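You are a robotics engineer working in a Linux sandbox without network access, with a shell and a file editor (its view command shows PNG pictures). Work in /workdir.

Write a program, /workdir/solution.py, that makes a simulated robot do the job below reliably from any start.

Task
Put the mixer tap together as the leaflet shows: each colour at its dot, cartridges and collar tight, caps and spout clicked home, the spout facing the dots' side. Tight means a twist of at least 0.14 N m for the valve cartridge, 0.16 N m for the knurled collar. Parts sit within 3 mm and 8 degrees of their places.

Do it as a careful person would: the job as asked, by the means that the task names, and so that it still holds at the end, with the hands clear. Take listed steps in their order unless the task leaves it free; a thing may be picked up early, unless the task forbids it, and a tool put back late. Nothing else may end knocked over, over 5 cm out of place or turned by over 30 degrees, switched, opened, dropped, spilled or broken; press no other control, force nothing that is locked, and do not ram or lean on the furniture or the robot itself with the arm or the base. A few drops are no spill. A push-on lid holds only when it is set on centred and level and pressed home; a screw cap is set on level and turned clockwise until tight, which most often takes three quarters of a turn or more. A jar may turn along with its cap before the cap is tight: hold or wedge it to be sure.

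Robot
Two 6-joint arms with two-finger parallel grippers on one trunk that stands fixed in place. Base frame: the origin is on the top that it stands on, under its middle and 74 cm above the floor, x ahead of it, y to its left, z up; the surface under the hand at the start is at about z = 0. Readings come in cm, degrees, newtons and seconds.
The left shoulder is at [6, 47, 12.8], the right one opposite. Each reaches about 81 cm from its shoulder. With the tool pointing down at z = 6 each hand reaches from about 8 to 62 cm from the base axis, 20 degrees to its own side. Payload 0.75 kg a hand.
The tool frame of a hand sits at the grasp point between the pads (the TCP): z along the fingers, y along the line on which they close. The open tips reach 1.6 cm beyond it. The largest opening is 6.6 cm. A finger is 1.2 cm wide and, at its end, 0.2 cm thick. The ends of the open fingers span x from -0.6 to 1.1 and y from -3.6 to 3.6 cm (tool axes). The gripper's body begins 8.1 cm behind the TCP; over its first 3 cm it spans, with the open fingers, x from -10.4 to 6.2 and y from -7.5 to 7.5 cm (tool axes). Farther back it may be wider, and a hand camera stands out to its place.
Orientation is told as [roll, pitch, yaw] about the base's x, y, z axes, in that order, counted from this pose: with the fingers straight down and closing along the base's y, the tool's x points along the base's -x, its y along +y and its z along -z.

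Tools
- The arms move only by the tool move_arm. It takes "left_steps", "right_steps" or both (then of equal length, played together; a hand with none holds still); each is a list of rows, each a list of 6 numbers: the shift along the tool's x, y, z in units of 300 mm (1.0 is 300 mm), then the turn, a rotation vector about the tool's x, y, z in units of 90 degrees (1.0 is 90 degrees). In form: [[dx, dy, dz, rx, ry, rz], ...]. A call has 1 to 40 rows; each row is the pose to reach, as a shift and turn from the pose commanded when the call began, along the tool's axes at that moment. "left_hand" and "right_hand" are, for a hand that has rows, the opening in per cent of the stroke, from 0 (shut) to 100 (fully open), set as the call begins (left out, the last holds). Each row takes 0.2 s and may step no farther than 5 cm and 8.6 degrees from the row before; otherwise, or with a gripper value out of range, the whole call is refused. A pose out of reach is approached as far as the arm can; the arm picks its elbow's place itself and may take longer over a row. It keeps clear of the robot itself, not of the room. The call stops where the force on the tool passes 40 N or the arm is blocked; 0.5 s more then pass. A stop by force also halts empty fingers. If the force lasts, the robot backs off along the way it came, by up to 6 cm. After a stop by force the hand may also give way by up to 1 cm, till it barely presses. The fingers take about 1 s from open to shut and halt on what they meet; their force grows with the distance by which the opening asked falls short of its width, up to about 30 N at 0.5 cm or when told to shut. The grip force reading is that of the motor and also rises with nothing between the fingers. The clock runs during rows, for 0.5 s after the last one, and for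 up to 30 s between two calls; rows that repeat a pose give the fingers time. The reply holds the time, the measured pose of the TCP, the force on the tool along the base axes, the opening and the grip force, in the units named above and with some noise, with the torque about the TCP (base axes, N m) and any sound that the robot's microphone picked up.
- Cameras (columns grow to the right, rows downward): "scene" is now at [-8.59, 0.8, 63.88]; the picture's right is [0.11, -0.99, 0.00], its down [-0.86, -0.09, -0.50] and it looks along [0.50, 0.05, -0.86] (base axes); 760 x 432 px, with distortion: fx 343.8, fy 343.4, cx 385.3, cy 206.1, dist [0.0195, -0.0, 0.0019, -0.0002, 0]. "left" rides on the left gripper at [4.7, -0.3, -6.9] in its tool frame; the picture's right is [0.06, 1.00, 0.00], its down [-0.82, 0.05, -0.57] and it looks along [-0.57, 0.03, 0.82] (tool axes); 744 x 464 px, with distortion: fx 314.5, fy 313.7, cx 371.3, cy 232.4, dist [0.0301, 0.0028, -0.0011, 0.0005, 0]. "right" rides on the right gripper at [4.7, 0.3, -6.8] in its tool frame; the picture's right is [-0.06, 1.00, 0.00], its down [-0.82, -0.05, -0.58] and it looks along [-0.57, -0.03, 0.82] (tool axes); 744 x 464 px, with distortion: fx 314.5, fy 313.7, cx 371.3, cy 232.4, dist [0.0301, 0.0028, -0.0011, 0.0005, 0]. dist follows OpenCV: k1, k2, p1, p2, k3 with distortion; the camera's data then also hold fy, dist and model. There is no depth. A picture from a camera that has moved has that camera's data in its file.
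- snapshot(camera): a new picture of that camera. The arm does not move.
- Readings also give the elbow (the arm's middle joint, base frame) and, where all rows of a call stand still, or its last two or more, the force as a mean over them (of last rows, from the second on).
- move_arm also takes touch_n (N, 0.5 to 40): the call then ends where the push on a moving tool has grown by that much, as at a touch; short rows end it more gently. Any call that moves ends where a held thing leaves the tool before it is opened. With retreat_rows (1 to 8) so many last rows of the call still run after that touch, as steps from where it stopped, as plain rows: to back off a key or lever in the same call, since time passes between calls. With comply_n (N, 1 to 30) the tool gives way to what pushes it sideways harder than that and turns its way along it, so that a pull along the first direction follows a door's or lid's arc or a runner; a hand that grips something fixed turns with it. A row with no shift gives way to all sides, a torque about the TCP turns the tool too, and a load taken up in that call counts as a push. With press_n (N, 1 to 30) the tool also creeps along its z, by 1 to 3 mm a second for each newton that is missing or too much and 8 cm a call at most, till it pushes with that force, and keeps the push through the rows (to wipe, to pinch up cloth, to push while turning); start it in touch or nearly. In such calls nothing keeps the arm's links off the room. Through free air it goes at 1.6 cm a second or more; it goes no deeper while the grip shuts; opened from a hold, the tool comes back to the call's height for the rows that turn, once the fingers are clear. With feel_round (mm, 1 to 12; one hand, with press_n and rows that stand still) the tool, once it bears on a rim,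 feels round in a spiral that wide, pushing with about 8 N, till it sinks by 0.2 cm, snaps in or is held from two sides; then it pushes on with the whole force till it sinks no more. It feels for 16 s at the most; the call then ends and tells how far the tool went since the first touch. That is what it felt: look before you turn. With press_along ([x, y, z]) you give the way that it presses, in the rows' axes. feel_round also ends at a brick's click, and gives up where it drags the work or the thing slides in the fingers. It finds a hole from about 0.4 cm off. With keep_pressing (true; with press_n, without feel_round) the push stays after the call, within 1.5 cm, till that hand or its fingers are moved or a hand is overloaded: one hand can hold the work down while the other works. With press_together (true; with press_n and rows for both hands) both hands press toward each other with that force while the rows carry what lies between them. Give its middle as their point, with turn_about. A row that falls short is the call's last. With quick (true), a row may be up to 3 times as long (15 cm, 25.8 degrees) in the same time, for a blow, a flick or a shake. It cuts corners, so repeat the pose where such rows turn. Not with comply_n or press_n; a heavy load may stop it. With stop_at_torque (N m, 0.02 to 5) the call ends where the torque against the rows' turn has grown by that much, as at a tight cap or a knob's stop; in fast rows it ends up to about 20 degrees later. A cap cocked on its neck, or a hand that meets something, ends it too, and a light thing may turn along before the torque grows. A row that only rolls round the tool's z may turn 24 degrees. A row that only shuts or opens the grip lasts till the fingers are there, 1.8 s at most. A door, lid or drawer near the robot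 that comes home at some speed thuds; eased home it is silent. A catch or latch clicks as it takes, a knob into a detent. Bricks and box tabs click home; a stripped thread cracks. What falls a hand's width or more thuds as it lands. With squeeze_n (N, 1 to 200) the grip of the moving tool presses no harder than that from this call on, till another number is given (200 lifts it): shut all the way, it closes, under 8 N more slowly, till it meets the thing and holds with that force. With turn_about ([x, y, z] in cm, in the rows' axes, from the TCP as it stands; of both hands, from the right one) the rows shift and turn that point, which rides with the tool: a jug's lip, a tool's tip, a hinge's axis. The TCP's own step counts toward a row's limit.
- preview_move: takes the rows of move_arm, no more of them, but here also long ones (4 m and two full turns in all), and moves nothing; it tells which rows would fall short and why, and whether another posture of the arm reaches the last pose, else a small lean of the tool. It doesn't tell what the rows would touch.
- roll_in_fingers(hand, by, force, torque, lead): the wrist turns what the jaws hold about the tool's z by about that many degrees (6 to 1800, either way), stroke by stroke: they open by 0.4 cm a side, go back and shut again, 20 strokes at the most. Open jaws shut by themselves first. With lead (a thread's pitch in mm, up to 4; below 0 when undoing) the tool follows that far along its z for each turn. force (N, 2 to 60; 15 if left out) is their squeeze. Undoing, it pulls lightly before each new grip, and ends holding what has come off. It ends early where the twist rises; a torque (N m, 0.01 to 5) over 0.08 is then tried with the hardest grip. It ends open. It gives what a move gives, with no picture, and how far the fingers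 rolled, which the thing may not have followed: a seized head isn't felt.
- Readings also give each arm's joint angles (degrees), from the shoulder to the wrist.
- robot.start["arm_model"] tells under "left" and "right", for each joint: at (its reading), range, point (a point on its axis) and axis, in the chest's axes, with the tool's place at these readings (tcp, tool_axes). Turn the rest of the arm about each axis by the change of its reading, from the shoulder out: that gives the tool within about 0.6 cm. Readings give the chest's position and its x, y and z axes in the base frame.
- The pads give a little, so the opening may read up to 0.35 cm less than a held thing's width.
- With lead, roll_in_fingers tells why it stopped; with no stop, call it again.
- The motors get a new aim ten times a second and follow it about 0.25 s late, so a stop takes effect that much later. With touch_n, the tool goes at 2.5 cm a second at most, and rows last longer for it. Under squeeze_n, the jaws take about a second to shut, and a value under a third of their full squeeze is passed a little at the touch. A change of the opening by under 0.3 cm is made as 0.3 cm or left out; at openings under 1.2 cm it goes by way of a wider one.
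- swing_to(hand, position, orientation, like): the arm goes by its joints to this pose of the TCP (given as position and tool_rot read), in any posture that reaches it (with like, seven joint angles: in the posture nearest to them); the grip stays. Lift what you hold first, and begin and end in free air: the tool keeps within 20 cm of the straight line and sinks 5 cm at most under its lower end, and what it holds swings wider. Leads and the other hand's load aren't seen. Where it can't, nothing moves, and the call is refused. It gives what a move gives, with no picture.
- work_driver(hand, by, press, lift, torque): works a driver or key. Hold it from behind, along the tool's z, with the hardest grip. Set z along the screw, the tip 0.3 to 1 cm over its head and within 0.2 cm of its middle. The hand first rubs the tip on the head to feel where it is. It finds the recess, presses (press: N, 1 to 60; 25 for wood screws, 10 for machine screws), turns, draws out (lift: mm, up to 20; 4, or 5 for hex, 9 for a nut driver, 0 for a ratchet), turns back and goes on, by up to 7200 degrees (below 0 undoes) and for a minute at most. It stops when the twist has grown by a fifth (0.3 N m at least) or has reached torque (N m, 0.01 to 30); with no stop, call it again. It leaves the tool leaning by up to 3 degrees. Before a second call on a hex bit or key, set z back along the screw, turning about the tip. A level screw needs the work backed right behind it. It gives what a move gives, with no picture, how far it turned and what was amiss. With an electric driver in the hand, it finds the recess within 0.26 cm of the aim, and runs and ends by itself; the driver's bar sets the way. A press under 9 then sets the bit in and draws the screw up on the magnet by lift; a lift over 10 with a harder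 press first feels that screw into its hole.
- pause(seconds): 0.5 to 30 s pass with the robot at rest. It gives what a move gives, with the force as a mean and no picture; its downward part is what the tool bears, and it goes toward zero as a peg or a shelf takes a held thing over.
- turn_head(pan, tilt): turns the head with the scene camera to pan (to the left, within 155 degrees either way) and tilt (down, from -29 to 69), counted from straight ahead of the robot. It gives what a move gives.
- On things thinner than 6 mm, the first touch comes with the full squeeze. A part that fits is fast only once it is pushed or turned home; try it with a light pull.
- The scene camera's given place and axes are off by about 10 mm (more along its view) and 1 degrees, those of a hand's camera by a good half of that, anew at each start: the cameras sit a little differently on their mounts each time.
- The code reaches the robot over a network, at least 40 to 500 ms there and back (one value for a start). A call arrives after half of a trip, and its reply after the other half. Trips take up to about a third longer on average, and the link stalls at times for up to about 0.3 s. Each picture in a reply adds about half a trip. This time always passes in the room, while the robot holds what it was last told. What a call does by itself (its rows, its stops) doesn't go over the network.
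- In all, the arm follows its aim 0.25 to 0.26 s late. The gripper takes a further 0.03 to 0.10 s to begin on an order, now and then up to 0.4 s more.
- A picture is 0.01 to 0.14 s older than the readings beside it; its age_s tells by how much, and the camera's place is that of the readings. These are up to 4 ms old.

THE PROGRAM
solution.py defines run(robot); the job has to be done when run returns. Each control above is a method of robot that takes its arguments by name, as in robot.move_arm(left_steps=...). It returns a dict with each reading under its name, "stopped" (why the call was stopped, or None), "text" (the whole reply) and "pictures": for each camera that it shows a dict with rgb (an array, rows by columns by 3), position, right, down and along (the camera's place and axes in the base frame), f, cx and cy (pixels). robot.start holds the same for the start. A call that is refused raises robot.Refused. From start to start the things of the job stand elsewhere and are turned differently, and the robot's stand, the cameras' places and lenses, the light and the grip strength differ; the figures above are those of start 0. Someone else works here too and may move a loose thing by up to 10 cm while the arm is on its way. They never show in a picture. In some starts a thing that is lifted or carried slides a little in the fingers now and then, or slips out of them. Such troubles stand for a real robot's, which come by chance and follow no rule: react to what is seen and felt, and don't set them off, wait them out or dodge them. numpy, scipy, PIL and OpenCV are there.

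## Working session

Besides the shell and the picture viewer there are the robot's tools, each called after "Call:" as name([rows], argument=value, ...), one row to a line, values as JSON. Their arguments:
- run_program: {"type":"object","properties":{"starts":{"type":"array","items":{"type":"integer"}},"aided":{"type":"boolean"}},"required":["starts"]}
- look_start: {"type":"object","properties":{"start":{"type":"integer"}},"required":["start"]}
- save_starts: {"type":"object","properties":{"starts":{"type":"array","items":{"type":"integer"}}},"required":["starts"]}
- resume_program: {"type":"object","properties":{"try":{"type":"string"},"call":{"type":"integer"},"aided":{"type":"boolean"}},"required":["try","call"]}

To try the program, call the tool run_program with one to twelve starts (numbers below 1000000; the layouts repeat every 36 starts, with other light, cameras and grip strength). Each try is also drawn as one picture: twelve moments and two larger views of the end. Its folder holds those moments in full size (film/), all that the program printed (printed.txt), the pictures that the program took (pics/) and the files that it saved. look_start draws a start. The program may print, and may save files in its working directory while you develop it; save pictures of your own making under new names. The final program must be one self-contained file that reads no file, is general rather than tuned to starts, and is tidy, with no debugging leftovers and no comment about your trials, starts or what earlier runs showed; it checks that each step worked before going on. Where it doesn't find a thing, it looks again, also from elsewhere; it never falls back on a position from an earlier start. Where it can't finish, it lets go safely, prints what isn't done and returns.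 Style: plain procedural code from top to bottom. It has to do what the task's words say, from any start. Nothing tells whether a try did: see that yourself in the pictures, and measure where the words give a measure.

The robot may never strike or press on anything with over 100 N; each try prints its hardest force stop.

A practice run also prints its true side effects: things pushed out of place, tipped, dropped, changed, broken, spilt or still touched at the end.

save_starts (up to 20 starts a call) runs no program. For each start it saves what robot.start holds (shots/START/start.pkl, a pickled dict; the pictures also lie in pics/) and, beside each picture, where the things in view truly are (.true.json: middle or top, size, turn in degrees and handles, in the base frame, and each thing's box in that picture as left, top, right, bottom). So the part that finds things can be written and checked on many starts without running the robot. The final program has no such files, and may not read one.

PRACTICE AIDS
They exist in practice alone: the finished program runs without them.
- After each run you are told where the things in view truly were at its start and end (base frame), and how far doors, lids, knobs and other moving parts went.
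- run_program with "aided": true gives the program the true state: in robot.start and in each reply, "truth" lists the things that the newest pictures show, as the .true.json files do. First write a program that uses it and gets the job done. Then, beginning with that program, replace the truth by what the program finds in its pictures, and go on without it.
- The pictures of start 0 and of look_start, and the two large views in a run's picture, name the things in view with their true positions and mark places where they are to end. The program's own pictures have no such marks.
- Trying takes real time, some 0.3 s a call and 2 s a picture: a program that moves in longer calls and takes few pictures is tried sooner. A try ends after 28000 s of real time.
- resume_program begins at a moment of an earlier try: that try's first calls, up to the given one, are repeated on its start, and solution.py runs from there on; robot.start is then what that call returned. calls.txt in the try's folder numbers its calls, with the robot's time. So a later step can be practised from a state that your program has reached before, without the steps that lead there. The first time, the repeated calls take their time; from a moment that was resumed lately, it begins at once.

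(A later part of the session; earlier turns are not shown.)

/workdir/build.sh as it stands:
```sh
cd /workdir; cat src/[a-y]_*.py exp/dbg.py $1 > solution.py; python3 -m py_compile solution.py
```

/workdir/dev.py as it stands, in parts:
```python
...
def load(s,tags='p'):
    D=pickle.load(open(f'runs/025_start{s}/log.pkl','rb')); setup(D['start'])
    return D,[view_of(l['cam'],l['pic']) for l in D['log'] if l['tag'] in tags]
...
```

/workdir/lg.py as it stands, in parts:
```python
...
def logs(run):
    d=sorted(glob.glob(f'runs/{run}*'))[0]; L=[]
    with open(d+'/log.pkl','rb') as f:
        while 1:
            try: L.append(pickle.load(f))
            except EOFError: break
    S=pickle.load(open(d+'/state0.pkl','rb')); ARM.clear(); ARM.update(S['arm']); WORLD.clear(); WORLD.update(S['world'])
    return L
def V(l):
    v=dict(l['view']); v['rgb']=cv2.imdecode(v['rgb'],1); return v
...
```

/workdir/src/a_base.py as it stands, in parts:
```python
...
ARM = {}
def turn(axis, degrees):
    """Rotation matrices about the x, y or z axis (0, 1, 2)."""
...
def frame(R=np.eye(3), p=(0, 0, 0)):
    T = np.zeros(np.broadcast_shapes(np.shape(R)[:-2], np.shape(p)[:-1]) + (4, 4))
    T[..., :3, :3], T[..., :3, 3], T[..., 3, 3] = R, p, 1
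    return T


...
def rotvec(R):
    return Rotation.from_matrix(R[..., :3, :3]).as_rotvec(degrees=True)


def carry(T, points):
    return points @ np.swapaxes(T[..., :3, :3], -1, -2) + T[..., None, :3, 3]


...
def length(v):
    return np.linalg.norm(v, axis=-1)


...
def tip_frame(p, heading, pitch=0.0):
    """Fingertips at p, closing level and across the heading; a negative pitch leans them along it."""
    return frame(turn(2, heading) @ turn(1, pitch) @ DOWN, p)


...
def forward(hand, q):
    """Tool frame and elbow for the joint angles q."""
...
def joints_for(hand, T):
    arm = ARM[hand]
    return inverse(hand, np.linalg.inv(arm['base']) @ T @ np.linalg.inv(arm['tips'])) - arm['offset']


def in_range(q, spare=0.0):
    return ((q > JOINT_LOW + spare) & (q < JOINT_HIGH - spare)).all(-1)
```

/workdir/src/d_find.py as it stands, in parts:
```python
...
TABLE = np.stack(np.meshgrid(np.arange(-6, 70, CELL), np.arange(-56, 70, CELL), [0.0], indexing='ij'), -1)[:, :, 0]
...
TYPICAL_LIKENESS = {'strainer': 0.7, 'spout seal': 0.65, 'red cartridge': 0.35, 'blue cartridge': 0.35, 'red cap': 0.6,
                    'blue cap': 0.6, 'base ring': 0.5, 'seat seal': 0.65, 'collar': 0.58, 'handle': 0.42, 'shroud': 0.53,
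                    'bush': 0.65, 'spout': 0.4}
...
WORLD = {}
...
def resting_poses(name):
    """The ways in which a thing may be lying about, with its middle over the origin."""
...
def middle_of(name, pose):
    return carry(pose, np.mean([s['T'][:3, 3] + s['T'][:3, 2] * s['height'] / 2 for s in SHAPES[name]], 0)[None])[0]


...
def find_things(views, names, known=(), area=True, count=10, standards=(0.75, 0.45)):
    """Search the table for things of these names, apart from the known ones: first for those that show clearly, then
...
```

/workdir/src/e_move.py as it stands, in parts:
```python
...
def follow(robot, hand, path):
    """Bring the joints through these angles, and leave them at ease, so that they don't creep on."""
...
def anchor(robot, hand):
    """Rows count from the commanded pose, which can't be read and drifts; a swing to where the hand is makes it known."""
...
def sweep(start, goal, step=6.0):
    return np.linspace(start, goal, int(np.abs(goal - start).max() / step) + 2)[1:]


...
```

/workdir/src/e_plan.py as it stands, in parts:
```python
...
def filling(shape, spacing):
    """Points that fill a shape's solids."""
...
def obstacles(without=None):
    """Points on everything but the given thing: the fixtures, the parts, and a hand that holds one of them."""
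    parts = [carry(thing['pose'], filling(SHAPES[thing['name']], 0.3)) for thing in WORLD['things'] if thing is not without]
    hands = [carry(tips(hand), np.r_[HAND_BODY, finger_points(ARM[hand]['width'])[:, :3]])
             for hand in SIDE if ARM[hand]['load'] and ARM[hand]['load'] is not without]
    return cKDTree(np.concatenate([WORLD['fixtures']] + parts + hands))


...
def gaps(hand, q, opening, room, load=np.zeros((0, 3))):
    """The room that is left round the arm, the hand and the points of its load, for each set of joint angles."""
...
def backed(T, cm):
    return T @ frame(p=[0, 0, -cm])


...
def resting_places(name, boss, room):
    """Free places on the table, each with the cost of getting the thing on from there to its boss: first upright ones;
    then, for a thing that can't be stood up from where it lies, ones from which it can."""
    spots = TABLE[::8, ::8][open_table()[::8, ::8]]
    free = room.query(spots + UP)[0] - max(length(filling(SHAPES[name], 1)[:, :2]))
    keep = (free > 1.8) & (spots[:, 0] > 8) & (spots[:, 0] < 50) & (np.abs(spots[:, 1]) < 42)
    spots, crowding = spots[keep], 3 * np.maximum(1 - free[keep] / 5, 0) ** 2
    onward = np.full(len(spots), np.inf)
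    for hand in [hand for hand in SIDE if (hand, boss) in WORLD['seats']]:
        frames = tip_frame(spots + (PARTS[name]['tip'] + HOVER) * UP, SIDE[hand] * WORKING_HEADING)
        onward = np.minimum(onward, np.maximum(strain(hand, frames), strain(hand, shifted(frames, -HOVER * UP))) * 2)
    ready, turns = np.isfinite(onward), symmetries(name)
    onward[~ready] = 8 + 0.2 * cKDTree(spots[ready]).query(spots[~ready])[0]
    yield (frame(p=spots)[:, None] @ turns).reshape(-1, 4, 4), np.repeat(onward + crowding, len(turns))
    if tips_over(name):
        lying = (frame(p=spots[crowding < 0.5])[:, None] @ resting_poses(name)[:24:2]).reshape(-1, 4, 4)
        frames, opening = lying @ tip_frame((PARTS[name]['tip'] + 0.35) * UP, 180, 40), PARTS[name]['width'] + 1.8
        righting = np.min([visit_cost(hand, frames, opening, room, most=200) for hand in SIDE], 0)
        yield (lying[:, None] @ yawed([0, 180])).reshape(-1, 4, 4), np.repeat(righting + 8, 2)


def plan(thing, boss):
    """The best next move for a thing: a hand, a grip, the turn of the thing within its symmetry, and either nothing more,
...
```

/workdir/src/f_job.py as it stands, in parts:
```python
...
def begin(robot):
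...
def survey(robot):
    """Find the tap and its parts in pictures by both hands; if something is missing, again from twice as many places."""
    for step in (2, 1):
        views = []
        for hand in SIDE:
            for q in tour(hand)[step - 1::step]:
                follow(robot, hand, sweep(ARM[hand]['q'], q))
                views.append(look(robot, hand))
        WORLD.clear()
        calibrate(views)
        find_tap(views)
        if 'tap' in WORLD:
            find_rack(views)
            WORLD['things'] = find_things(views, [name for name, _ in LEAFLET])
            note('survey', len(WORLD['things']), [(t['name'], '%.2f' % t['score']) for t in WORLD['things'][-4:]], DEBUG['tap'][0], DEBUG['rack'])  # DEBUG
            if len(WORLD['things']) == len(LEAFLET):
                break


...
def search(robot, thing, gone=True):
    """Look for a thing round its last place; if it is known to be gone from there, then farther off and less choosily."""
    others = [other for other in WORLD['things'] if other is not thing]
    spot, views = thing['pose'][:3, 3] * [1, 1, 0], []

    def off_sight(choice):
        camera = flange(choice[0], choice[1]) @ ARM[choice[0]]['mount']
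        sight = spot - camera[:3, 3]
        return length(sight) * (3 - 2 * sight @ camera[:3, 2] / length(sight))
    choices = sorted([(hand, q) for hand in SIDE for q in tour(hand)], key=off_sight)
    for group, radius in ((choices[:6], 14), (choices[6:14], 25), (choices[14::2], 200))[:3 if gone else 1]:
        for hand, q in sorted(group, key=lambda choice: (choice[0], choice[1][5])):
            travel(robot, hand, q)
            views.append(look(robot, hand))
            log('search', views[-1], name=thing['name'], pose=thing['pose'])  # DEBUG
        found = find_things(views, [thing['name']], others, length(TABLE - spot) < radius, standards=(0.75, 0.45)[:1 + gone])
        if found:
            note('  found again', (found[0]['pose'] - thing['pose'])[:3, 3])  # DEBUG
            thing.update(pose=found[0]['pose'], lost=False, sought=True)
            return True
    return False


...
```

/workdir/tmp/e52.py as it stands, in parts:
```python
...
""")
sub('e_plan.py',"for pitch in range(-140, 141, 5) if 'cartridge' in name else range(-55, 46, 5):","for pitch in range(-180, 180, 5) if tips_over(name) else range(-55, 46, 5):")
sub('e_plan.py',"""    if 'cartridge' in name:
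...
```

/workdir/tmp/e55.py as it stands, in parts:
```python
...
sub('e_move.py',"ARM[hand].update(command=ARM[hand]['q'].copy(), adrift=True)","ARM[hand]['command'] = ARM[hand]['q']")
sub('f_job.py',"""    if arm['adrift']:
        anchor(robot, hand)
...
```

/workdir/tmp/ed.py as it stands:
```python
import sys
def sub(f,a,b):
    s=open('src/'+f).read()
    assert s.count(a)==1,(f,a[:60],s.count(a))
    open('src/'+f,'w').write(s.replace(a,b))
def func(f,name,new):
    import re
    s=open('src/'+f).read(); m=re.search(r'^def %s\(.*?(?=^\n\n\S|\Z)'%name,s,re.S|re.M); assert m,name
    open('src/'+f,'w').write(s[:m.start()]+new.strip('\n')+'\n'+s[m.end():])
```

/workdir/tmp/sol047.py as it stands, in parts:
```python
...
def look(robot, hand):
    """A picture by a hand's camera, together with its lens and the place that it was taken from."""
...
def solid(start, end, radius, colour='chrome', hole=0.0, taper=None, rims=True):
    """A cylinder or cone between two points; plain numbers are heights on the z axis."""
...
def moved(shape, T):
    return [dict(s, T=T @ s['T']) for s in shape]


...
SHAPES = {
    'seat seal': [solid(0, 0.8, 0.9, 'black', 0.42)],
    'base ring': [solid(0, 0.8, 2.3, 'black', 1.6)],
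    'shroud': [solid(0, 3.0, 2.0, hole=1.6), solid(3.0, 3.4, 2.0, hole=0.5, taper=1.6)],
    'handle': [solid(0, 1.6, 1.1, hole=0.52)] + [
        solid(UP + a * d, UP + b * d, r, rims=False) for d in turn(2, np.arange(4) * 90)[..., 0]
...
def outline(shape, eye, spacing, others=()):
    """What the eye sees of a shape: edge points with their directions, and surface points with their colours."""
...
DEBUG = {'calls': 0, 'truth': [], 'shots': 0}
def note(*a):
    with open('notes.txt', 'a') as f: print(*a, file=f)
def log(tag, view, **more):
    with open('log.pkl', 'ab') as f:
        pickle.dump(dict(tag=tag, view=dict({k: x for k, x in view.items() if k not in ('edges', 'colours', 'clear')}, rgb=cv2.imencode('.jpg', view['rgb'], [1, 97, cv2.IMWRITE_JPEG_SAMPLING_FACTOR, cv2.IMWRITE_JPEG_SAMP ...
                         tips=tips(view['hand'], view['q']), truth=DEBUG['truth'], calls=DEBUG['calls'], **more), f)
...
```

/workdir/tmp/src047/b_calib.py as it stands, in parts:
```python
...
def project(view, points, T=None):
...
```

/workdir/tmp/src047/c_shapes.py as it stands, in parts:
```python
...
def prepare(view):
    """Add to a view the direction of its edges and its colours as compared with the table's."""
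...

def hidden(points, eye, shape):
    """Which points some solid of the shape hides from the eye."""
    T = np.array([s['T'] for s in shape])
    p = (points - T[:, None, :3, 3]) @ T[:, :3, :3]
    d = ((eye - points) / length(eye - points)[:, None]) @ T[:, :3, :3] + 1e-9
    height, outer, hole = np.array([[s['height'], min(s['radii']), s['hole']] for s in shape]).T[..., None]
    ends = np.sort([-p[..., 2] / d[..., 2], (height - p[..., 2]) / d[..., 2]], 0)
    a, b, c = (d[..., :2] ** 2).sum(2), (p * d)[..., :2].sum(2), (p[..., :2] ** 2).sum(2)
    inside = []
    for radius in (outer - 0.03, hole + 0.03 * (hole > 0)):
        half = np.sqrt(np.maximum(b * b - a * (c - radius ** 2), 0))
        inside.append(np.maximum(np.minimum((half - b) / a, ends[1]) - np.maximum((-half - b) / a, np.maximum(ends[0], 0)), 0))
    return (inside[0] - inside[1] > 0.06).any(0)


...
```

```bash
cd /workdir; for s in 22 9 14 29; do echo "#### $s"; sed -n '/== step 0/,$p' runs/054_start$s/notes.txt | grep -v "route\|  at \|in hand\|  down\|  last\|heard\|  shut" | cut -c1-150 | awk '/locate/{printf "L%s ", $NF; next} {print}' ; done
```

```text
#### 22
== step 0 calls 97 cpu 78
shroud red left [16.66 15.02] cost 0.3 head -42 pitch 0 w 4.0 
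L0.55 L0.54   TEST DROP at [17.68 15.22 12.53] [([22.1, 19.9, 1.7], 0), ([16.1, -10.4, 1.7], 0)]
  found again [4.13 4.93 0.  ]
shroud red left [21.9 20.1] cost 0.1 head -29 pitch 0 w 4.0 
L0.63 L0.59   DROPPED shroud [23.73 19.02  6.52] 0.0 147
STOP left ["left joints allow a turn about the tool's z of: [230.0, -110.0]", 'stopped in row 9 (left hand): the held thing left the tool; the command
  TEST DROP at [22.98 19.45  8.32] [([10.2, 25.8, 2.0], 91), ([16.1, -10.4, 1.7], 0)]
  found again [2.73 4.76 1.95]
shroud red left [26.4  23.76] cost 17.9 head 91 pitch 15 w 4.0 ('relay', array([39.6 , 11.6 ,  1.95]))
L0.30 L0.37   FAILED [26.66 20.96  1.66] 
shroud red left [26.66 23.59] cost 23.7 head 91 pitch 45 w 4.0 ('relay', array([28.6 , 41.73,  1.95]))
L0.16 L0.20 STOP left ["left joints allow a turn about the tool's z of: [220.0, -120.0]", 'stops so far: 1, the hardest at 50 N', 'stopped in row 5 (left hand): t
  FAILED [28.55 20.59  2.59] 
== step 1 calls 193 cpu 156
shroud blue right [ 16.12 -10.16] cost 0.6 head 136 pitch -10 w 4.0 
L0.44 L0.45   TEST DROP at [17.91 -8.87 13.91] [([10.2, 25.8, 2.0], 91), ([19.1, -2.9, 1.7], 0)]
  found again [1.43 5.95 0.  ]
shroud blue right [19.06 -2.64] cost 0.7 head 110 pitch -10 w 4.0 
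L0.45 L0.46   TEST DROP at [21.33 -2.09  9.11] [([10.2, 25.8, 2.0], 91), ([15.8, 10.3, 2.0], 91)]
  found again [-6.27 13.65  1.95]
shroud blue right [14.88 12.09] cost 6.5 head 116 pitch -45 w 4.0 ('relay', array([ 22.8, -27.2,   0. ]))
L0.39 L0.39 shroud blue right [ 22.8 -27.2] cost 0.0 head 45 pitch 0 w 4.0 
L0.53 L0.45   TEST DROP at [ 22.92 -27.05   9.31] [([10.2, 25.8, 2.0], 91), ([30.0, -20.1, 2.0], 91)]
  found again [5.19 6.09 1.95]
shroud blue right [ 28.7  -20.41] cost 15.7 head 47 pitch -5 w 4.0 ('relay', array([ 25.2 , -26.8 ,   1.95]))
L0.22 L0.18 shroud blue left [ 25.2 -26.8] cost 6.5 head -90 pitch -50 w 4.0 ('relay', array([25.2, 35.2,  0. ]))
L0.40   lies otherwise [0.31 3.08 0.  ] 0.54
  FAILED [ 25.07 -20.47   4.89] 
shroud blue right [ 25.51 -23.72] cost 8.7 head 90 pitch -45 w 4.0 ('relay', array([ 22.8, -27.2,   0. ]))
L0.42 L0.41 shroud blue right [ 22.8 -27.2] cost 0.0 head 45 pitch 0 w 4.0 
L0.52 L0.45   placed [29.6, 0.6, 6.1] tilt 0 yaw -163.0
  in place 0.58 caught 0.46 [0.08 0.   0.65] [29.6, 0.6, 6.1] tilt 0 yaw -163.0
== step 2 calls 445 cpu 268
#### 9
== step 0 calls 87 cpu 76
shroud red left [24.68 24.88] cost 0.0 head -47 pitch 0 w 4.0 
L0.56 L0.56   TEST DROP at [26.79 22.03 10.73] [([32.5, 20.2, 2.0], 91), ([23.1, -1.2, 1.7], 0)]
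  found again [ 5.51 -2.74  1.95]
shroud red left [33.02 18.46] cost 8.8 head -86 pitch -45 w 4.0 ('relay', array([18. , 32.8,  0. ]))
L0.36   lies otherwise [-0.22  2.98  0.  ] 0.50
  FAILED [32.72 24.38  5.07] 
shroud red left [32.79 21.44] cost 19.0 head -88 pitch 15 w 4.0 ('relay', array([17.  , 22.53,  1.95]))
L0.50 L0.51 shroud red left [17.   22.53] cost 6.9 head -60 pitch 35 w 4.0 ('relay', array([27.6, 25.6,  0. ]))
L0.32 L0.33 shroud red left [27.6 25.6] cost 0.0 head -45 pitch 0 w 4.0 
L0.55 L0.58   TEST DROP at [28.92 23.52 13.19] [([29.9, 22.5, 2.0], 91), ([23.1, -1.2, 1.7], 0)]
  found again [ 2.53 -2.54  1.95]
shroud red left [31.47 20.83] cost 8.8 head -42 pitch -45 w 4.0 ('relay', array([20.4, 30.4,  0. ]))
L0.42 L0.46 shroud red left [20.4 30.4] cost 0.0 head -60 pitch 0 w 4.0 
L0.53 L0.56   TEST DROP at [24.41 25.01 13.45] [([35.7, 38.6, 2.0], 91), ([23.1, -1.2, 1.7], 0)]
  found again [10.75 -8.16  1.95]
== step 1 calls 271 cpu 195
shroud blue right [23.38 -1.56] cost 0.0 head 73 pitch 0 w 4.0 
L0.52 L0.46   TEST DROP at [28.35 -3.07  9.4 ] [([36.7, 40.0, 2.0], 91), ([13.5, -2.9, 1.7], 180)]
  found again [-15.01  -0.94   3.4 ]
shroud blue left [13.78 -3.26] cost 16.6 head -175 pitch -50 w 4.0 ('relay', array([31.4 , 26.27,  1.95]))
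L0.57 L0.58 shroud blue left [31.4  26.27] cost 6.3 head 60 pitch 40 w 4.0 ('relay', array([ 32.4, -22.4,   0. ]))
L0.45 L0.38 shroud blue right [ 32.4 -22.4] cost 0.0 head 45 pitch 0 w 4.0 
L0.58 L0.53   TEST DROP at [ 32.63 -20.82   9.37] [([36.7, 40.0, 2.0], 91), ([25.6, -29.4, 1.7], 180)]
  found again [-6.65 -9.06  3.4 ]
shroud blue right [ 25.8  -29.84] cost 17.0 head 45 pitch 40 w 4.0 ('relay', array([ 27.6 , -26.8 ,   1.95]))
L0.44 L0.43 shroud blue right [ 27.6 -26.8] cost 6.9 head 90 pitch 35 w 4.0 ('relay', array([ 49.2, -29.6,   0. ]))
L0.31 L0.33 shroud blue right [ 49.2 -29.6] cost 5.0 head -45 pitch 30 w 4.0 ('relay', array([ 25.2, -27.2,   0. ]))
L0.58 L0.61 shroud blue right [ 25.2 -27.2] cost 0.0 head 45 pitch 0 w 4.0 
L0.56 L0.47   TEST DROP at [ 27.05 -22.62  10.38] [([36.7, 40.0, 2.0], 91), ([33.8, -15.1, 2.0], 91)]
  found again [7.93 7.87 1.95]
shroud blue right [ 35.31 -14.29] cost 8.6 head 43 pitch -45 w 4.0 ('relay', array([ 20.4, -32. ,   0. ]))
L0.46 L0.47 shroud blue right [ 20.4 -32. ] cost 0.0 head 45 pitch 0 w 4.0 
L0.56 L0.48   placed [34.5, -4.5, 6.1] tilt 0 yaw 179.0
  in place 0.63 caught 0.49 [ 0.08 -0.12  0.65] [34.5, -4.5, 6.1] tilt 0 yaw 179.0
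== step 2 calls 580 cpu 280
#### 14
== step 0 calls 99 cpu 74
shroud red left [34.14 -6.78] cost 0.4 head -61 pitch -10 w 4.0 
L0.49 L0.53   TEST DROP at [33.72 -6.17 12.26] [([40.9, -20.7, 1.7], 180), ([13.0, -28.8, 1.7], 0)]
  found again [  7.3  -14.35   3.4 ]
== step 1 calls 138 cpu 107
shroud blue right [ 13.36 -29.06] cost 0.0 head 75 pitch 0 w 4.0 
L0.44 L0.42   DROPPED shroud [ 14.91 -26.28  10.73] 0.16 151
STOP right ["right joints allow a turn about the tool's z of: [180.0, -160.0]", 'stopped in row 5 (right hand): the held thing left the tool; the comm
  TEST DROP at [ 14.8  -26.37  12.63] [([40.9, -20.7, 1.7], 180), ([21.8, -31.7, 1.7], 180)]
  found again [ 7.2  -5.72  0.  ]
shroud blue right [ 22.1 -32. ] cost 0.1 head 94 pitch 0 w 4.0 
L0.46   lies otherwise [-0.03  0.21  3.4 ] 0.58
  FAILED [ 22.17 -31.83   7.12] 
shroud blue right [ 22.07 -31.79] cost 22.5 head 109 pitch -55 w 4.0 ('relay', array([34.8 ,  6.8 ,  1.95]))
L0.46 STOP right ["right hand out of reach, approached as far as the arm can: row 7 (row 7: the arm would meet the robot's body; short by 0.6 cm and 1.0 deg
  FAILED [ 22.51 -33.49   2.34] 
shroud blue right [ 21.93 -31.5 ] cost 26.3 head -78 pitch 40 w 4.0 ('relay', array([34.8 ,  6.8 ,  1.95]))
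L0.31 L0.36 STOP right ["right hand out of reach, approached as far as the arm can: row 2 (row 2: the arm would meet the robot's body; short by 0.4 cm and 1.0 deg
  FAILED [ 22.39 -32.85   2.02] 
shroud blue right [ 22.13 -31.93] cost 29.7 head 116 pitch -55 w 4.0 ('relay', array([34.8 ,  6.8 ,  1.95]))
L0.45 L0.21 shroud blue left [34.8  6.8] cost 7.0 head 90 pitch 35 w 4.0 ('relay', array([ 37.2, -12.8,   0. ]))
L0.41 L0.38 shroud blue right [ 37.2 -12.8] cost 0.0 head 45 pitch 0 w 4.0 
L0.53 L0.46   TEST DROP at [ 36.32 -12.6    8.1 ] [([40.9, -20.7, 1.7], 180), ([36.7, -12.8, 1.7], 0)]
  found again [ 0.62 -0.53  0.  ]
shroud blue right [ 37.08 -13.1 ] cost 0.0 head 41 pitch 0 w 4.0 
L0.53 L0.47   TEST DROP at [ 35.43 -12.53   8.89] [([40.9, -20.7, 1.7], 180), ([38.6, -9.9, 1.7], 0)]
  found again [3.27 2.08 0.  ]
shroud blue right [ 39.   -10.16] cost 0.0 head 58 pitch 0 w 4.0 
L0.55 L0.47   placed [24.5, -9.4, 6.1] tilt 0 yaw -96.0
  in place 0.57 caught 0.50 [0.   0.08 0.65] [24.5, -9.4, 6.1] tilt 0 yaw -96.0
== step 2 calls 364 cpu 227
#### 29
== step 0 calls 83 cpu 93
shroud red left [46.92 -2.6 ] cost 4.7 head -46 pitch -20 w 4.0 ('relay', array([37.2, 40. ,  0. ]))
L0.45 L0.48 shroud red left [37.2 40. ] cost 0.0 head -15 pitch 0 w 4.0 
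L0.58 L0.55   TEST DROP at [36.36 31.93  8.19] [([37.1, 30.6, 1.7], 0), ([52.3, -26.4, 1.7], 0)]
  found again [-0.72 -0.75  0.  ]
shroud red left [36.66 31.06] cost 0.0 head -18 pitch 0 w 4.0 
L0.58 L0.56   TEST DROP at [36.52 28.12 12.68] [([49.5, 22.7, 1.7], 180), ([52.3, -26.4, 1.7], 0)]
  found again [12.26 -4.69  3.4 ]
== step 1 calls 176 cpu 157
shroud blue right [ 52.3  -25.78] cost 1.7 head -5 pitch 10 w 4.0 
L0.53 L0.51   TEST DROP at [ 52.03 -25.28   9.01] [([49.5, 22.7, 1.7], 180), ([54.4, -25.9, 1.7], 0)]
  found again [1.29 0.02 0.  ]
shroud blue right [ 54.48 -25.12] cost 0.0 head 14 pitch 0 w 4.0 
L0.54 L0.51   TEST DROP at [ 51.97 -22.67  10.93] [([49.5, 22.7, 1.7], 180), ([68.9, -20.2, 1.7], 0)]
  found again [11.66  1.11  1.95]
== step 2 calls 252 cpu 215
```

```bash
cd /workdir; cat > t41.py <<'EOF'
from lg import *
import itertools
from multiprocessing import Pool
def job(a):
    run,k=a; L=logs(run); G=[list(g) for t,g in itertools.groupby(L,key=lambda l:l['tag']) if t=='search']
    if k>=len(G): return ''
    g=G[k]; views=[V(l) for l in g]; name=g[0]['name']; spot=g[0]['pose'][:3,3]*[1,1,0]
    others=[t for t in WORLD['things'] if t['name']!=name]
    find_things(views,[name],others,length(TABLE-spot)<25)
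    T={tuple(t['centre']):t['tilt'] for l in g for t in l['truth'] if name.split()[-1] in t['name']}
    room=cKDTree(np.concatenate([WORLD['fixtures']]+[carry(t['pose'],filling(SHAPES[t['name']],.3)) for t in others]))
    o=[]; seen=[]
    for p,s,n in sorted(DEBUG['tries'],key=lambda t:-t[1]):
        m=middle_of(n,p)
        if any(length((m-x)[:2])<1.5 for x in seen): continue
        seen.append(m); d=min([(length(np.array(c[:2])-m[:2]),T[c]) for c in T] or [(99,0)])
        o.append('%.2f t%d %s ov%.2f'%(s/TYPICAL_LIKENESS[n],np.degrees(np.arccos(np.clip(p[2,2],-1,1))),'TRUE%d'%d[1] if d[0]<2.5 else m[:2].round(),(room.query(carry(p,filling(SHAPES[n],.6)))[0]<.3).mean()))
    return '%s %d n%d | '%(run[4:],k,len(g))+' | '.join(o[:3])
if __name__=='__main__':
    for r in Pool(8).map(job,[(d[5:],k) for d in sorted(glob.glob('runs/'+sys.argv[1]+'*')) for k in range(7)],1):
        if r: print(r)
EOF
nproc; time python3 t41.py 054
```

```text
2
start14 0 n6 | 1.03 t179 TRUE180 ov0.00 | 0.95 t180 [ 21. -28.] ov0.32 | 0.84 t90 [27.  9.] ov0.71
start14 1 n6 | 1.11 t179 TRUE180 ov0.00 | 0.94 t180 TRUE180 ov0.23 | 0.82 t90 [ 35. -20.] ov0.02
start14 2 n6 | 1.08 t0 TRUE0 ov0.00 | 1.03 t180 TRUE180 ov0.00 | 0.81 t90 [ 45. -30.] ov0.00
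start14 3 n6 | 1.12 t0 TRUE0 ov0.00 | 1.03 t179 TRUE180 ov0.00 | 0.71 t90 [ 47. -31.] ov0.00
start22 0 n6 | 1.11 t0 TRUE0 ov0.03 | 0.97 t0 TRUE0 ov0.00 | 0.93 t0 [18. 30.] ov0.29
start22 1 n6 | 0.89 t0 [18. 30.] ov0.29 | 0.77 t90 [35. 39.] ov0.38 | 0.59 t90 TRUE91 ov0.00
start22 2 n6 | 1.02 t0 TRUE0 ov0.03 | 0.54 t90 [ 39. -13.] ov0.72 | 0.54 t90 [ 32. -24.] ov0.19
start22 3 n6 | 0.96 t90 [29. 20.] ov0.60 | 0.84 t90 [29. 21.] ov0.37 | 0.83 t90 TRUE91 ov0.00
start22 4 n14 | 0.54 t90 TRUE91 ov0.00 | 0.47 t90 [ 39. -13.] ov0.62 | 0.47 t90 TRUE91 ov0.00
start29 0 n6 | 1.06 t0 TRUE0 ov0.00 | 0.81 t90 [55. 24.] ov0.24 | 0.63 t90 [11. 30.] ov0.24
start29 1 n6 | 0.88 t179 TRUE180 ov0.05 | 0.74 t90 [55. 24.] ov0.24 | 0.63 t90 [55. 26.] ov0.06
start29 2 n6 | 0.89 t0 TRUE0 ov0.00 | 0.55 t90 [ 45. -17.] ov0.62 | 0.49 t90 [ 31. -20.] ov0.09
start29 3 n6 | 0.85 t0 TRUE0 ov0.00 | 0.58 t90 [53.  0.] ov0.14 | 0.51 t90 [38. -0.] ov0.70
start9 0 n6 | 0.92 t0 TRUE0 ov0.00 | 0.84 t90 TRUE91 ov0.00 | 0.79 t90 [53. 23.] ov0.20
start9 1 n6 | 0.91 t0 TRUE0 ov0.00 | 0.75 t0 [ 9. 14.] ov0.10 | 0.68 t90 TRUE91 ov0.00
start9 2 n6 | 0.89 t0 TRUE0 ov0.00 | 0.78 t179 [ 9. 15.] ov0.12 | 0.75 t90 TRUE91 ov0.00
start9 3 n6 | 1.27 t179 TRUE180 ov0.00 | 0.78 t180 [ 9. 10.] ov0.09 | 0.60 t90 [ 44. -12.] ov0.23
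start9 4 n6 | 1.26 t179 TRUE180 ov0.00 | 0.84 t90 [29.  2.] ov0.07 | 0.54 t90 [ 45. -11.] ov0.25
start9 5 n6 | 0.77 t90 [30.  3.] ov0.40 | 0.71 t90 [  9. -38.] ov0.12 | 0.59 t90 TRUE91 ov0.00
real	2m8.585s
user	4m7.857s
sys	0m3.603s
```

```bash
cd /workdir; grep -n -A14 "^def project\|^def sample" src/b_calib.py | head -40; cat > tmp/e56.py <<'EOF'
from ed import *
sub('c_shapes.py','''def hidden(points''','''def without_edges_of(points, view):
    """The view with no edges where it shows the things that these points fill."""
    columns, rows = project(prepare(view), points).T
    height, width = view['clear'].shape
    covered = np.histogram2d(rows, columns, (height, width), ((0, height), (0, width)))[0]
    return dict(view, edges=view['edges'] * (cv2.blur(covered, (11, 11)) < 0.001)[..., None])


def hidden(points''')
EOF
PYTHONPATH=tmp python3 tmp/e56.py; python3 - <<'EOF'
s=open('t41.py').read()
s=s.replace("    find_things(views,[name],others,length(TABLE-spot)<25)\n","")
s=s.replace("    o=[]; seen=[]","    views=[without_edges_of(room.data,v) for v in views]; find_things(views,[name],others,length(TABLE-spot)<25)\n    o=[]; seen=[]")
open('t41.py','w').write(s)
EOF
time python3 t41.py 054
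```

```text
25:def project(view, points, T=None):
26-    T = view['T'] if T is None else T
27-    P = (points - T[:3, 3]) @ T[:3, :3]
28-    u = np.clip(P[..., :2] / np.maximum(P[..., 2:], 0.1), -3, 3)
29-    k1, k2, p1, p2 = view['dist'][:4]
30-    r = (u ** 2).sum(-1, keepdims=True)
31-    u = u * (1 + k1 * r + k2 * r * r + 2 * (u * [p2, p1]).sum(-1, keepdims=True)) + r * [p2, p1]
32-    return u * view['focal'] + view['centre']
33-
34-
35-def undistort(view, pixels):
36-    K = np.c_[np.r_[np.diag(view['focal']), [[0, 0]]], np.r_[view['centre'], 1]]
37-    return cv2.undistortPoints(np.array(pixels, float).reshape(-1, 1, 2), K, view['dist']).reshape(-1, 2)
38-
39-
40:def sample(image, pixels):
41-    flat = pixels.reshape(-1, 2)
42-    grid = np.zeros((len(flat) // 256 + 1, 256, 2), np.float32)
43-    grid.reshape(-1, 2)[:len(flat)] = flat
44-    values = cv2.remap(image, grid, None, cv2.INTER_NEAREST if image.dtype == np.uint8 else cv2.INTER_LINEAR)
45-    return values.reshape((-1,) + image.shape[2:])[:len(flat)].reshape(pixels.shape[:-1] + image.shape[2:])
46-
47-
48-def finger_edges(width, shares):
49-    """Points on the edges of both fingers that a hand camera sees in outline: finger, edge, point, xyz."""
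50-    points = FINGER_EDGES[:, None, 0] + np.array(shares)[:, None] * (FINGER_EDGES[:, None, 1] - FINGER_EDGES[:, None, 0])
51-    return np.array([(points + [0, width / 2, 0]) * [1, side, 1] for side in (-1, 1)])
52-
53-
54-def clear_pixels(view, margin=4):
start14 0 n6 | 0.72 t180 TRUE180 ov0.00 | 0.66 t0 [ 15. -24.] ov0.00 | 0.54 t90 [28. 10.] ov0.36
start14 1 n6 | 0.91 t179 TRUE180 ov0.00 | 0.63 t179 [ 31. -31.] ov0.00 | 0.62 t90 [ 34. -20.] ov0.00
start14 2 n6 | 1.11 t0 TRUE0 ov0.00 | 0.78 t90 [ 31. -32.] ov0.00 | 0.65 t179 TRUE180 ov0.00
start14 3 n6 | 1.06 t0 TRUE0 ov0.00 | 0.77 t90 [ 31. -32.] ov0.00 | 0.66 t179 TRUE180 ov0.00
start22 0 n6 | 1.06 t0 TRUE0 ov0.03 | 0.87 t0 TRUE0 ov0.00 | 0.51 t90 TRUE0 ov0.00
start22 1 n6 | 0.61 t90 TRUE91 ov0.00 | 0.60 t90 TRUE91 ov0.00 | 0.45 t179 [17. -7.] ov0.00
start22 2 n6 | 0.75 t0 TRUE0 ov0.02 | 0.50 t90 [39. -9.] ov0.00 | 0.25 t90 [ 38. -11.] ov0.32
start22 3 n6 | 0.83 t90 TRUE91 ov0.00 | 0.61 t90 TRUE91 ov0.00 | 0.55 t90 [39. -9.] ov0.00
start22 4 n14 | 0.55 t90 TRUE91 ov0.00 | 0.54 t90 TRUE91 ov0.00 | 0.43 t90 [ 38. -11.] ov0.36
start29 0 n6 | 1.06 t0 TRUE0 ov0.00 | 0.55 t90 TRUE0 ov0.00 | 0.27 t90 [48. 38.] ov0.34
start29 1 n6 | 0.50 t179 TRUE180 ov0.06 | 0.47 t90 [47. 18.] ov0.09 | 0.41 t90 [46. 17.] ov0.02
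start29 2 n6 | 0.87 t0 TRUE0 ov0.00 | 0.46 t90 [ 68. -16.] ov0.00 | 0.36 t90 [ 63. -20.] ov0.00
start29 3 n6 | 0.80 t0 TRUE0 ov0.00 | 0.31 t90 TRUE0 ov0.00 | 0.28 t90 [ 63. -20.] ov0.00
start9 0 n6 | 0.92 t0 TRUE0 ov0.00 | 0.90 t90 TRUE91 ov0.00 | 0.73 t90 TRUE91 ov0.00
start9 1 n6 | 0.91 t0 TRUE0 ov0.00 | 0.68 t90 TRUE91 ov0.00 | 0.51 t90 TRUE0 ov0.00
start9 2 n6 | 0.89 t0 TRUE0 ov0.00 | 0.75 t90 TRUE91 ov0.00 | 0.73 t90 TRUE91 ov0.00
start9 3 n6 | 1.28 t179 TRUE180 ov0.00 | 0.41 t90 [30. 17.] ov0.00 | 0.31 t90 [15. -0.] ov0.00
start9 4 n6 | 1.26 t180 TRUE180 ov0.00 | 0.72 t90 [27.  2.] ov0.00 | 0.40 t90 [29. -6.] ov0.33
start9 5 n6 | 0.54 t90 TRUE91 ov0.00 | 0.50 t90 [29.  3.] ov0.30 | 0.50 t90 TRUE91 ov0.00
real	2m46.789s
user	5m15.807s
sys	0m1.723s
```

```bash
cd /workdir; cat > tmp/e57.py <<'EOF'
from ed import *
sub('f_job.py',"""    for group, radius in ((choices[:6], 14), (choices[6:14], 25), (choices[14::2], 200))[:3 if gone else 1]:""",
"""    stages = [(choices[:6], 14, [0.75, 0.6]), (choices[6:14], 25, [0.75, 0.48]), (choices[14::2], 200, [0.75, 0.42])]
    for group, radius, standards in stages if gone else [(choices[:6], 14, [0.75])]:""")
sub('f_job.py',"""            views.append(look(robot, hand))
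            log('search',""","""            views.append(without_edges_of(obstacles(thing).data, look(robot, hand)))
            log('search',""")
sub('f_job.py',"standards=(0.75, 0.45)[:1 + gone])","standards=standards)")
sub('e_plan.py',"""np.repeat(righting + 8, 2)
""","""np.repeat(righting + 8, 2)
    if name == 'shroud':
        yield places @ resting_poses(name)[-1], costs + 16
""")
sub('e_plan.py',"""    yield (frame(p=spots)[:, None] @ turns).reshape(-1, 4, 4), np.repeat(onward + crowding, len(turns))
""","""    places, costs = (frame(p=spots)[:, None] @ turns).reshape(-1, 4, 4), np.repeat(onward + crowding, len(turns))
    yield places, costs
""")
sub('e_plan.py',"""then, for a thing that can't be stood up from where it lies, ones from which it can.\"\"\"""","""then, for a thing that can't be stood up from where it lies, ones on its side; last, ones upside down.\"\"\"""")
EOF
PYTHONPATH=tmp python3 tmp/e57.py; ls runs/052_start4/pics | head -3; ls runs/052_start4/pics | wc -l; ls shots/4 shots/4/pics 2>/dev/null
```

```text
000_left.json
000_left.png
000_right.json
312
shots/4:
pics
start.pkl

shots/4/pics:
000_left.json
000_left.png
000_left.true.json
000_right.json
000_right.png
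000_right.true.json
000_scene.json
000_scene.png
000_scene.true.json
```

```bash
cd /workdir; cat > tmp/v4.py <<'EOF'
from lg import *
import json
logs('052_start4')
ims=[]
base=moved([solid(0,1.5,11.1),solid(1.5,13,10.6),solid(13,20,6.5)],frame(p=[6,47,0]))
c=[]
for f in sorted(glob.glob('runs/052_start4/pics/*.json'))[:70]:
    if 'true' in f: continue
    j=json.load(open(f)); 
    T=frame(np.c_[j['right'],j['down'],j['along']],j['position']); P=(np.array([2,40,4])-T[:3,3])@T[:3,:3]
    if P[2]>0 and abs(P[0]/P[2])<.9 and abs(P[1]/P[2])<.55: c.append((P[2],f,T,j))
for d,f,T,j in sorted(c,key=lambda x:x[0])[:4]:
    im=cv2.imread(f[:-4]+'png'); print(f,d,T[:3,3])
    e=outline(base,T[:3,3],.7)[0][:,0]; P=(e-T[:3,3])@T[:3,:3]; u=P[:,:2]/P[:,2:]*j['f']+[j['cx'],j['cy']]
    im=(255*(im/255.)**.6).astype(np.uint8)
    for p in u[P[:,2]>1].clip(-1e3,2e3): cv2.circle(im,(int(p[0]),int(p[1])),1,(0,255,0),-1)
    ims.append(cv2.resize(im,(744,464)))
while len(ims)<4: ims.append(ims[0]*0)
cv2.imwrite('tmp/m.png',np.vstack([np.hstack(ims[:2]),np.hstack(ims[2:4])]))
EOF
python3 tmp/v4.py
```

```text
runs/052_start4/pics/032_left.json 35.525214 [22.49 21.27 28.54]
runs/052_start4/pics/034_left.json 46.89592 [46.83 43.27 27.68]
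runs/052_start4/pics/000_scene.json 65.102876 [-9.35  3.33 63.86]
runs/052_start4/pics/066_right.json 69.09823 [ 46.99 -43.05  27.78]
```

View /workdir/tmp/m.png

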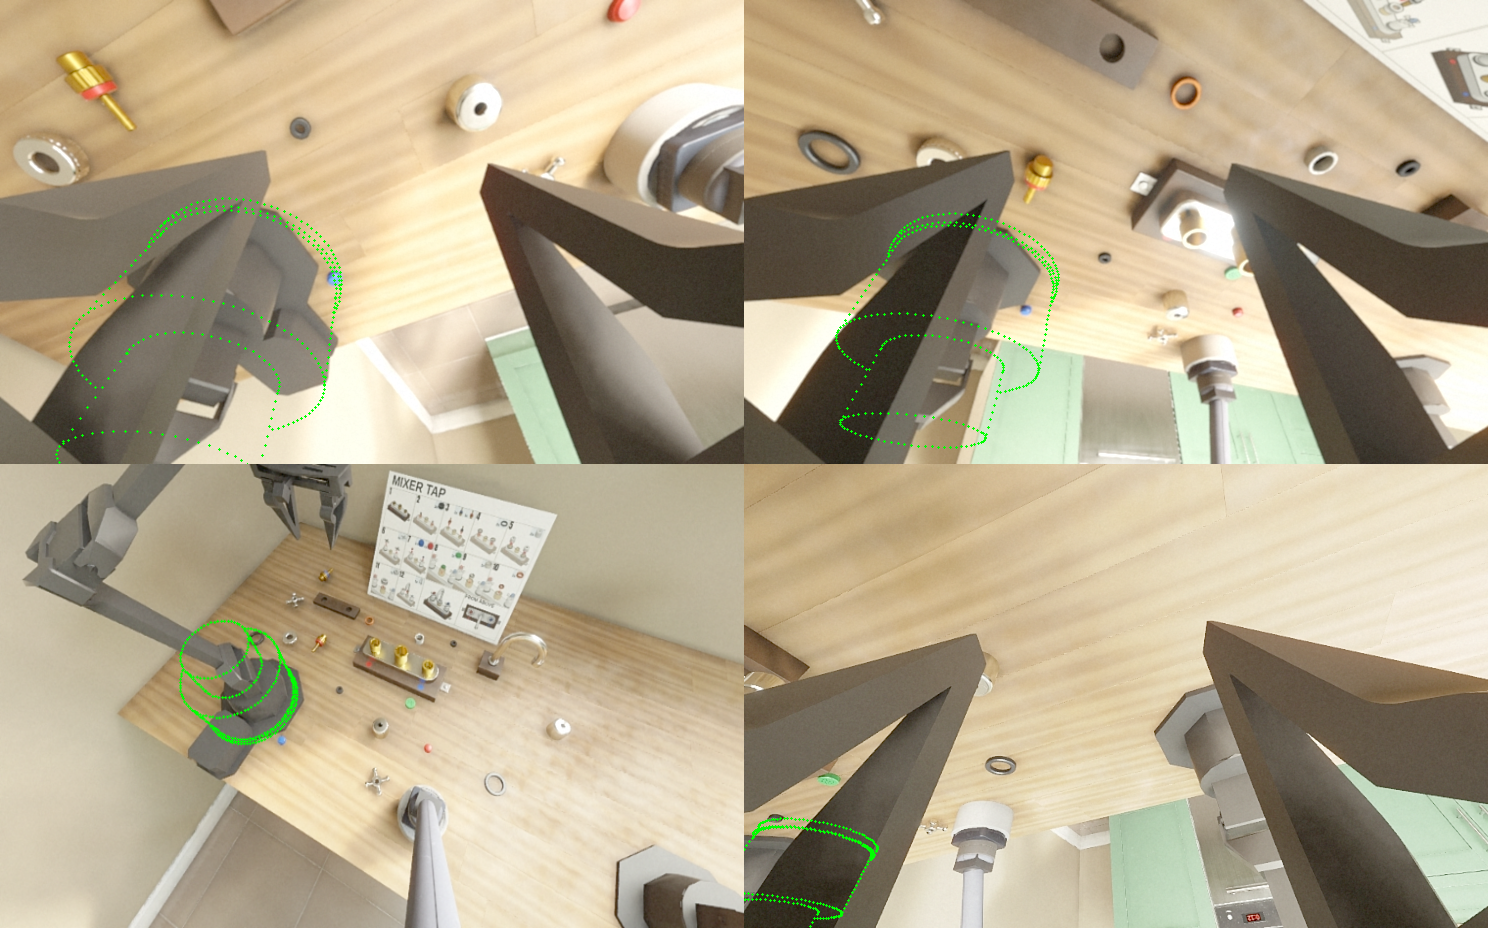

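```bash
cd /workdir; grep -l preview exp/*.py; cat > exp/guard.py <<'EOF'

def run(robot):
    DEBUG['aided'] = False
    begin(robot); hand = 'left'
    base = cKDTree(filling(moved([solid(0, 1.2, 11.0), solid(1.2, 20, 6.5)], frame(p=[6, 47, 0])), .6)); WORLD['bounds'] = [200, 200, 200]
    follow(robot, hand, sweep(ARM[hand]['q'], joints_for(hand, tip_frame([9, 22, 12], -100, 20)))); anchor(robot, hand)
    C = []
    for h in range(0, 360, 10):
        for p in range(-70, 71, 5):
            for s in (-30, -20, -10, 0, 10, 20, 30):
                T = backed(tip_frame([-0.6, 36, 0.3 + .3 + .3 * abs(np.sin(np.radians(p)))], h, p) @ frame(turn(0, s)), -.3)
                q = joints_for(hand, np.array([T, backed(T, 3)]))
                if in_range(q, -2).all():
                    g = gaps(hand, q, 2.6, base).min()
                    if g > 0: C.append((abs(s), h, p, s, g, q[0]))
    print(len(C)); ok = 0
    C.sort(key=lambda c: c[0])
    for _, h, p, s, g, q in C[::max(len(C) // 250, 1)]:
        start = forward(hand, ARM[hand]['command'])[0]
        steps = np.linalg.inv(start) @ forward(hand, np.linspace(ARM[hand]['command'], q, 7)[1:])[0]
        r = robot.preview_move(**{hand + '_steps': np.c_[steps[:, :3, 3] / 30, rotvec(steps) / 90].tolist()})
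        note(h, p, s, '%.1f' % g, q.round(), r['text'].replace('\n', ' ')[:420])
EOF
sh build.sh exp/guard.py
```

```text
exp/m13.py
exp/m18.py
```

Call:
run_program(starts=[4])

```text
start 4: the program ran to its end; ended at 14 s after 23 calls; force stops 0; side effects: none; picture: runs/055_start4/film.png
truly, at the start (base frame, cm): seat seal middle [16.6, 29.8, 0.4], turned 30.0 degrees; base ring middle [19.7, 60.2, 0.4], turned 13.0 degrees; valve shroud middle [12.1, 15.4, 1.7], turned 166.0 degrees; cross handle middle [36.0, 57.5, 0.8], turned 43.0 degrees; seat seal middle [42.9, 7.1, 0.4], turned 109.0 degrees; base ring middle [12.8, -12.6, 0.4], turned 43.0 degrees; valve shroud middle [30.4, -22.6, 1.7], turned -63.0 degrees; cross handle middle [1.5, 11.2, 0.8], turned -141.0 degrees; flow strainer middle [21.4, 11.5, 0.4], turned 141.0 degrees; spout bush middle [39.9, 16.5, 0.7], turned 162.0 degrees; spout seal middle [39.5, 32.7, 0.4], turned -53.0 degrees; valve cartridge middle [25.5, 41.9, 1.4], turned 176.0 degrees; index cap middle [13.2, 3.5, 0.6], turned 100.0 degrees; valve cartridge middle [49.3, 53.8, 1.4], turned -14.0 degrees; index cap middle [-0.6, 36.0, 0.6], turned 68.0 degrees; knurled collar middle [23.7, 50.5, 0.9], turned 100.0 degrees
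truly, at the end (base frame, cm): base ring middle [19.7, 60.2, 0.4], turned 13.0 degrees; valve shroud middle [12.1, 15.4, 1.7], turned 166.0 degrees; cross handle middle [36.0, 57.5, 0.8], turned 43.0 degrees; seat seal middle [42.9, 7.1, 0.4], turned 109.0 degrees; base ring middle [12.8, -12.6, 0.4], turned 43.0 degrees; valve shroud middle [30.4, -22.6, 1.7], turned -63.0 degrees; cross handle middle [1.5, 11.2, 0.8], turned -141.0 degrees; flow strainer middle [21.4, 11.5, 0.4], turned 141.0 degrees; spout bush middle [39.9, 16.5, 0.7], turned 162.0 degrees; spout seal middle [39.5, 32.7, 0.4], turned -53.0 degrees; valve cartridge middle [25.5, 41.9, 1.4], turned 176.0 degrees; index cap middle [13.2, 3.5, 0.6], turned 100.0 degrees; valve cartridge middle [49.3, 53.8, 1.4], turned -14.0 degrees; index cap middle [-0.6, 36.0, 0.6], turned 68.0 degrees; knurled collar middle [23.7, 50.5, 0.9], turned 100.0 degrees; tap spout middle [40.0, -8.5, 7.7], turned 0.0 degrees
17
```

```bash
cd /workdir; cut -c1-330 runs/055_start4/notes.txt
```

```text
STOP left ["left hand out of reach, approached as far as the arm can: row 13 (row 13: the arm would meet the robot's body; short by 2.2 cm and 6.0 degrees)", "left joints allow a turn about the tool's z of: [160.0, -180.0]"]
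170 -40 10 0.0 [  71.   -5.  156.   31.   65. -145.] left hand would fall short: row 5, 6 (row 5: the arm would meet the robot's body; short by 2.3 cm and 11.0 degrees; no clear posture reaches the last pose from here)
170 -35 10 0.0 [  75.  -10.  156.   30.   63. -139.] left hand would fall short: row 5, 6 (row 5: the arm would meet the robot's body; short by 2.4 cm and 11.0 degrees; no clear posture reaches the last pose from here)
0 35 -20 0.1 [ 74.  -3. 154.  28.  64.  47.] left hand would fall short: row 5, 6 (row 5: the arm would meet the robot's body; short by 1.5 cm and 6.0 degrees; no clear posture reaches the last pose from here)
180 -50 20 0.0 [  65.    6.  152.   33.   70. -150.] left hand would fall short: row 5, 6 (row 5: the arm would meet the robot's body; short by 2.0 cm and 10.0 degrees; no clear posture reaches the last pose from here)
180 -45 20 0.1 [  68.    2.  153.   32.   68. -144.] left hand would fall short: row 5, 6 (row 5: the arm would meet the robot's body; short by 1.9 cm and 9.0 degrees; no clear posture reaches the last pose from here)
180 -40 20 0.1 [  72.   -1.  153.   31.   67. -138.] left hand would fall short: row 5, 6 (row 5: the arm would meet the robot's body; short by 1.9 cm and 9.0 degrees; no clear posture reaches the last pose from here)
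180 -35 20 0.1 [  76.   -5.  154.   29.   65. -131.] left hand would fall short: row 5, 6 (row 5: the arm would meet the robot's body; short by 1.8 cm and 8.0 degrees; no clear posture reaches the last pose from here)
190 -40 20 0.0 [  66.   -4.  157.   34.   65. -136.] left hand would fall short: row 5, 6 (row 5: the arm would meet the robot's body; short by 2.8 cm and 12.0 degrees; no clear posture reaches the last pose from here)
10 35 -30 0.0 [ 73.   2. 151.  28.  67.  53.] left hand would fall short: row 5, 6 (row 5: the arm would meet the robot's body; short by 1.3 cm and 6.0 degrees; no clear posture reaches the last pose from here)
20 25 -30 0.1 [ 75.  -5. 154.  27.  64.  69.] left hand would fall short: row 5, 6 (row 5: the arm would meet the robot's body; short by 1.7 cm and 8.0 degrees; no clear posture reaches the last pose from here)
20 30 -30 0.0 [ 71.  -3. 154.  29.  65.  61.] left hand would fall short: row 5, 6 (row 5: the arm would meet the robot's body; short by 1.9 cm and 9.0 degrees; no clear posture reaches the last pose from here)
30 20 -30 0.1 [ 75.  -8. 156.  28.  62.  80.] left hand would fall short: row 5, 6 (row 5: the arm would meet the robot's body; short by 2.1 cm and 12.0 degrees; no clear posture reaches the last pose from here)
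190 -45 30 0.0 [  68.    7.  151.   31.   71. -139.] left hand would fall short: row 5, 6 (row 5: the arm would meet the robot's body; short by 1.7 cm and 8.0 degrees; no clear posture reaches the last pose from here)
200 -35 30 0.0 [  69.   -1.  155.   32.   66. -125.] left hand would fall short: row 5, 6 (row 5: the arm would meet the robot's body; short by 2.0 cm and 8.0 degrees; no clear posture reaches the last pose from here)
200 -30 30 0.1 [  73.   -4.  154.   30.   65. -117.] left hand would fall short: row 5, 6 (row 5: the arm would meet the robot's body; short by 1.7 cm and 6.0 degrees; no clear posture reaches the last pose from here)
210 -25 30 0.2 [  72.   -8.  157.   32.   63. -107.] left hand would fall short: row 5, 6 (row 5: the arm would meet the robot's body; short by 1.7 cm and 6.0 degrees; no clear posture reaches the last pose from here)
220 -20 30 0.2 [ 72. -12. 159.  32.  61. -96.] left hand would fall short: row 5, 6 (row 5: the arm would meet the robot's body; short by 1.2 cm and 4.0 degrees; no clear posture reaches the last pose from here)
```

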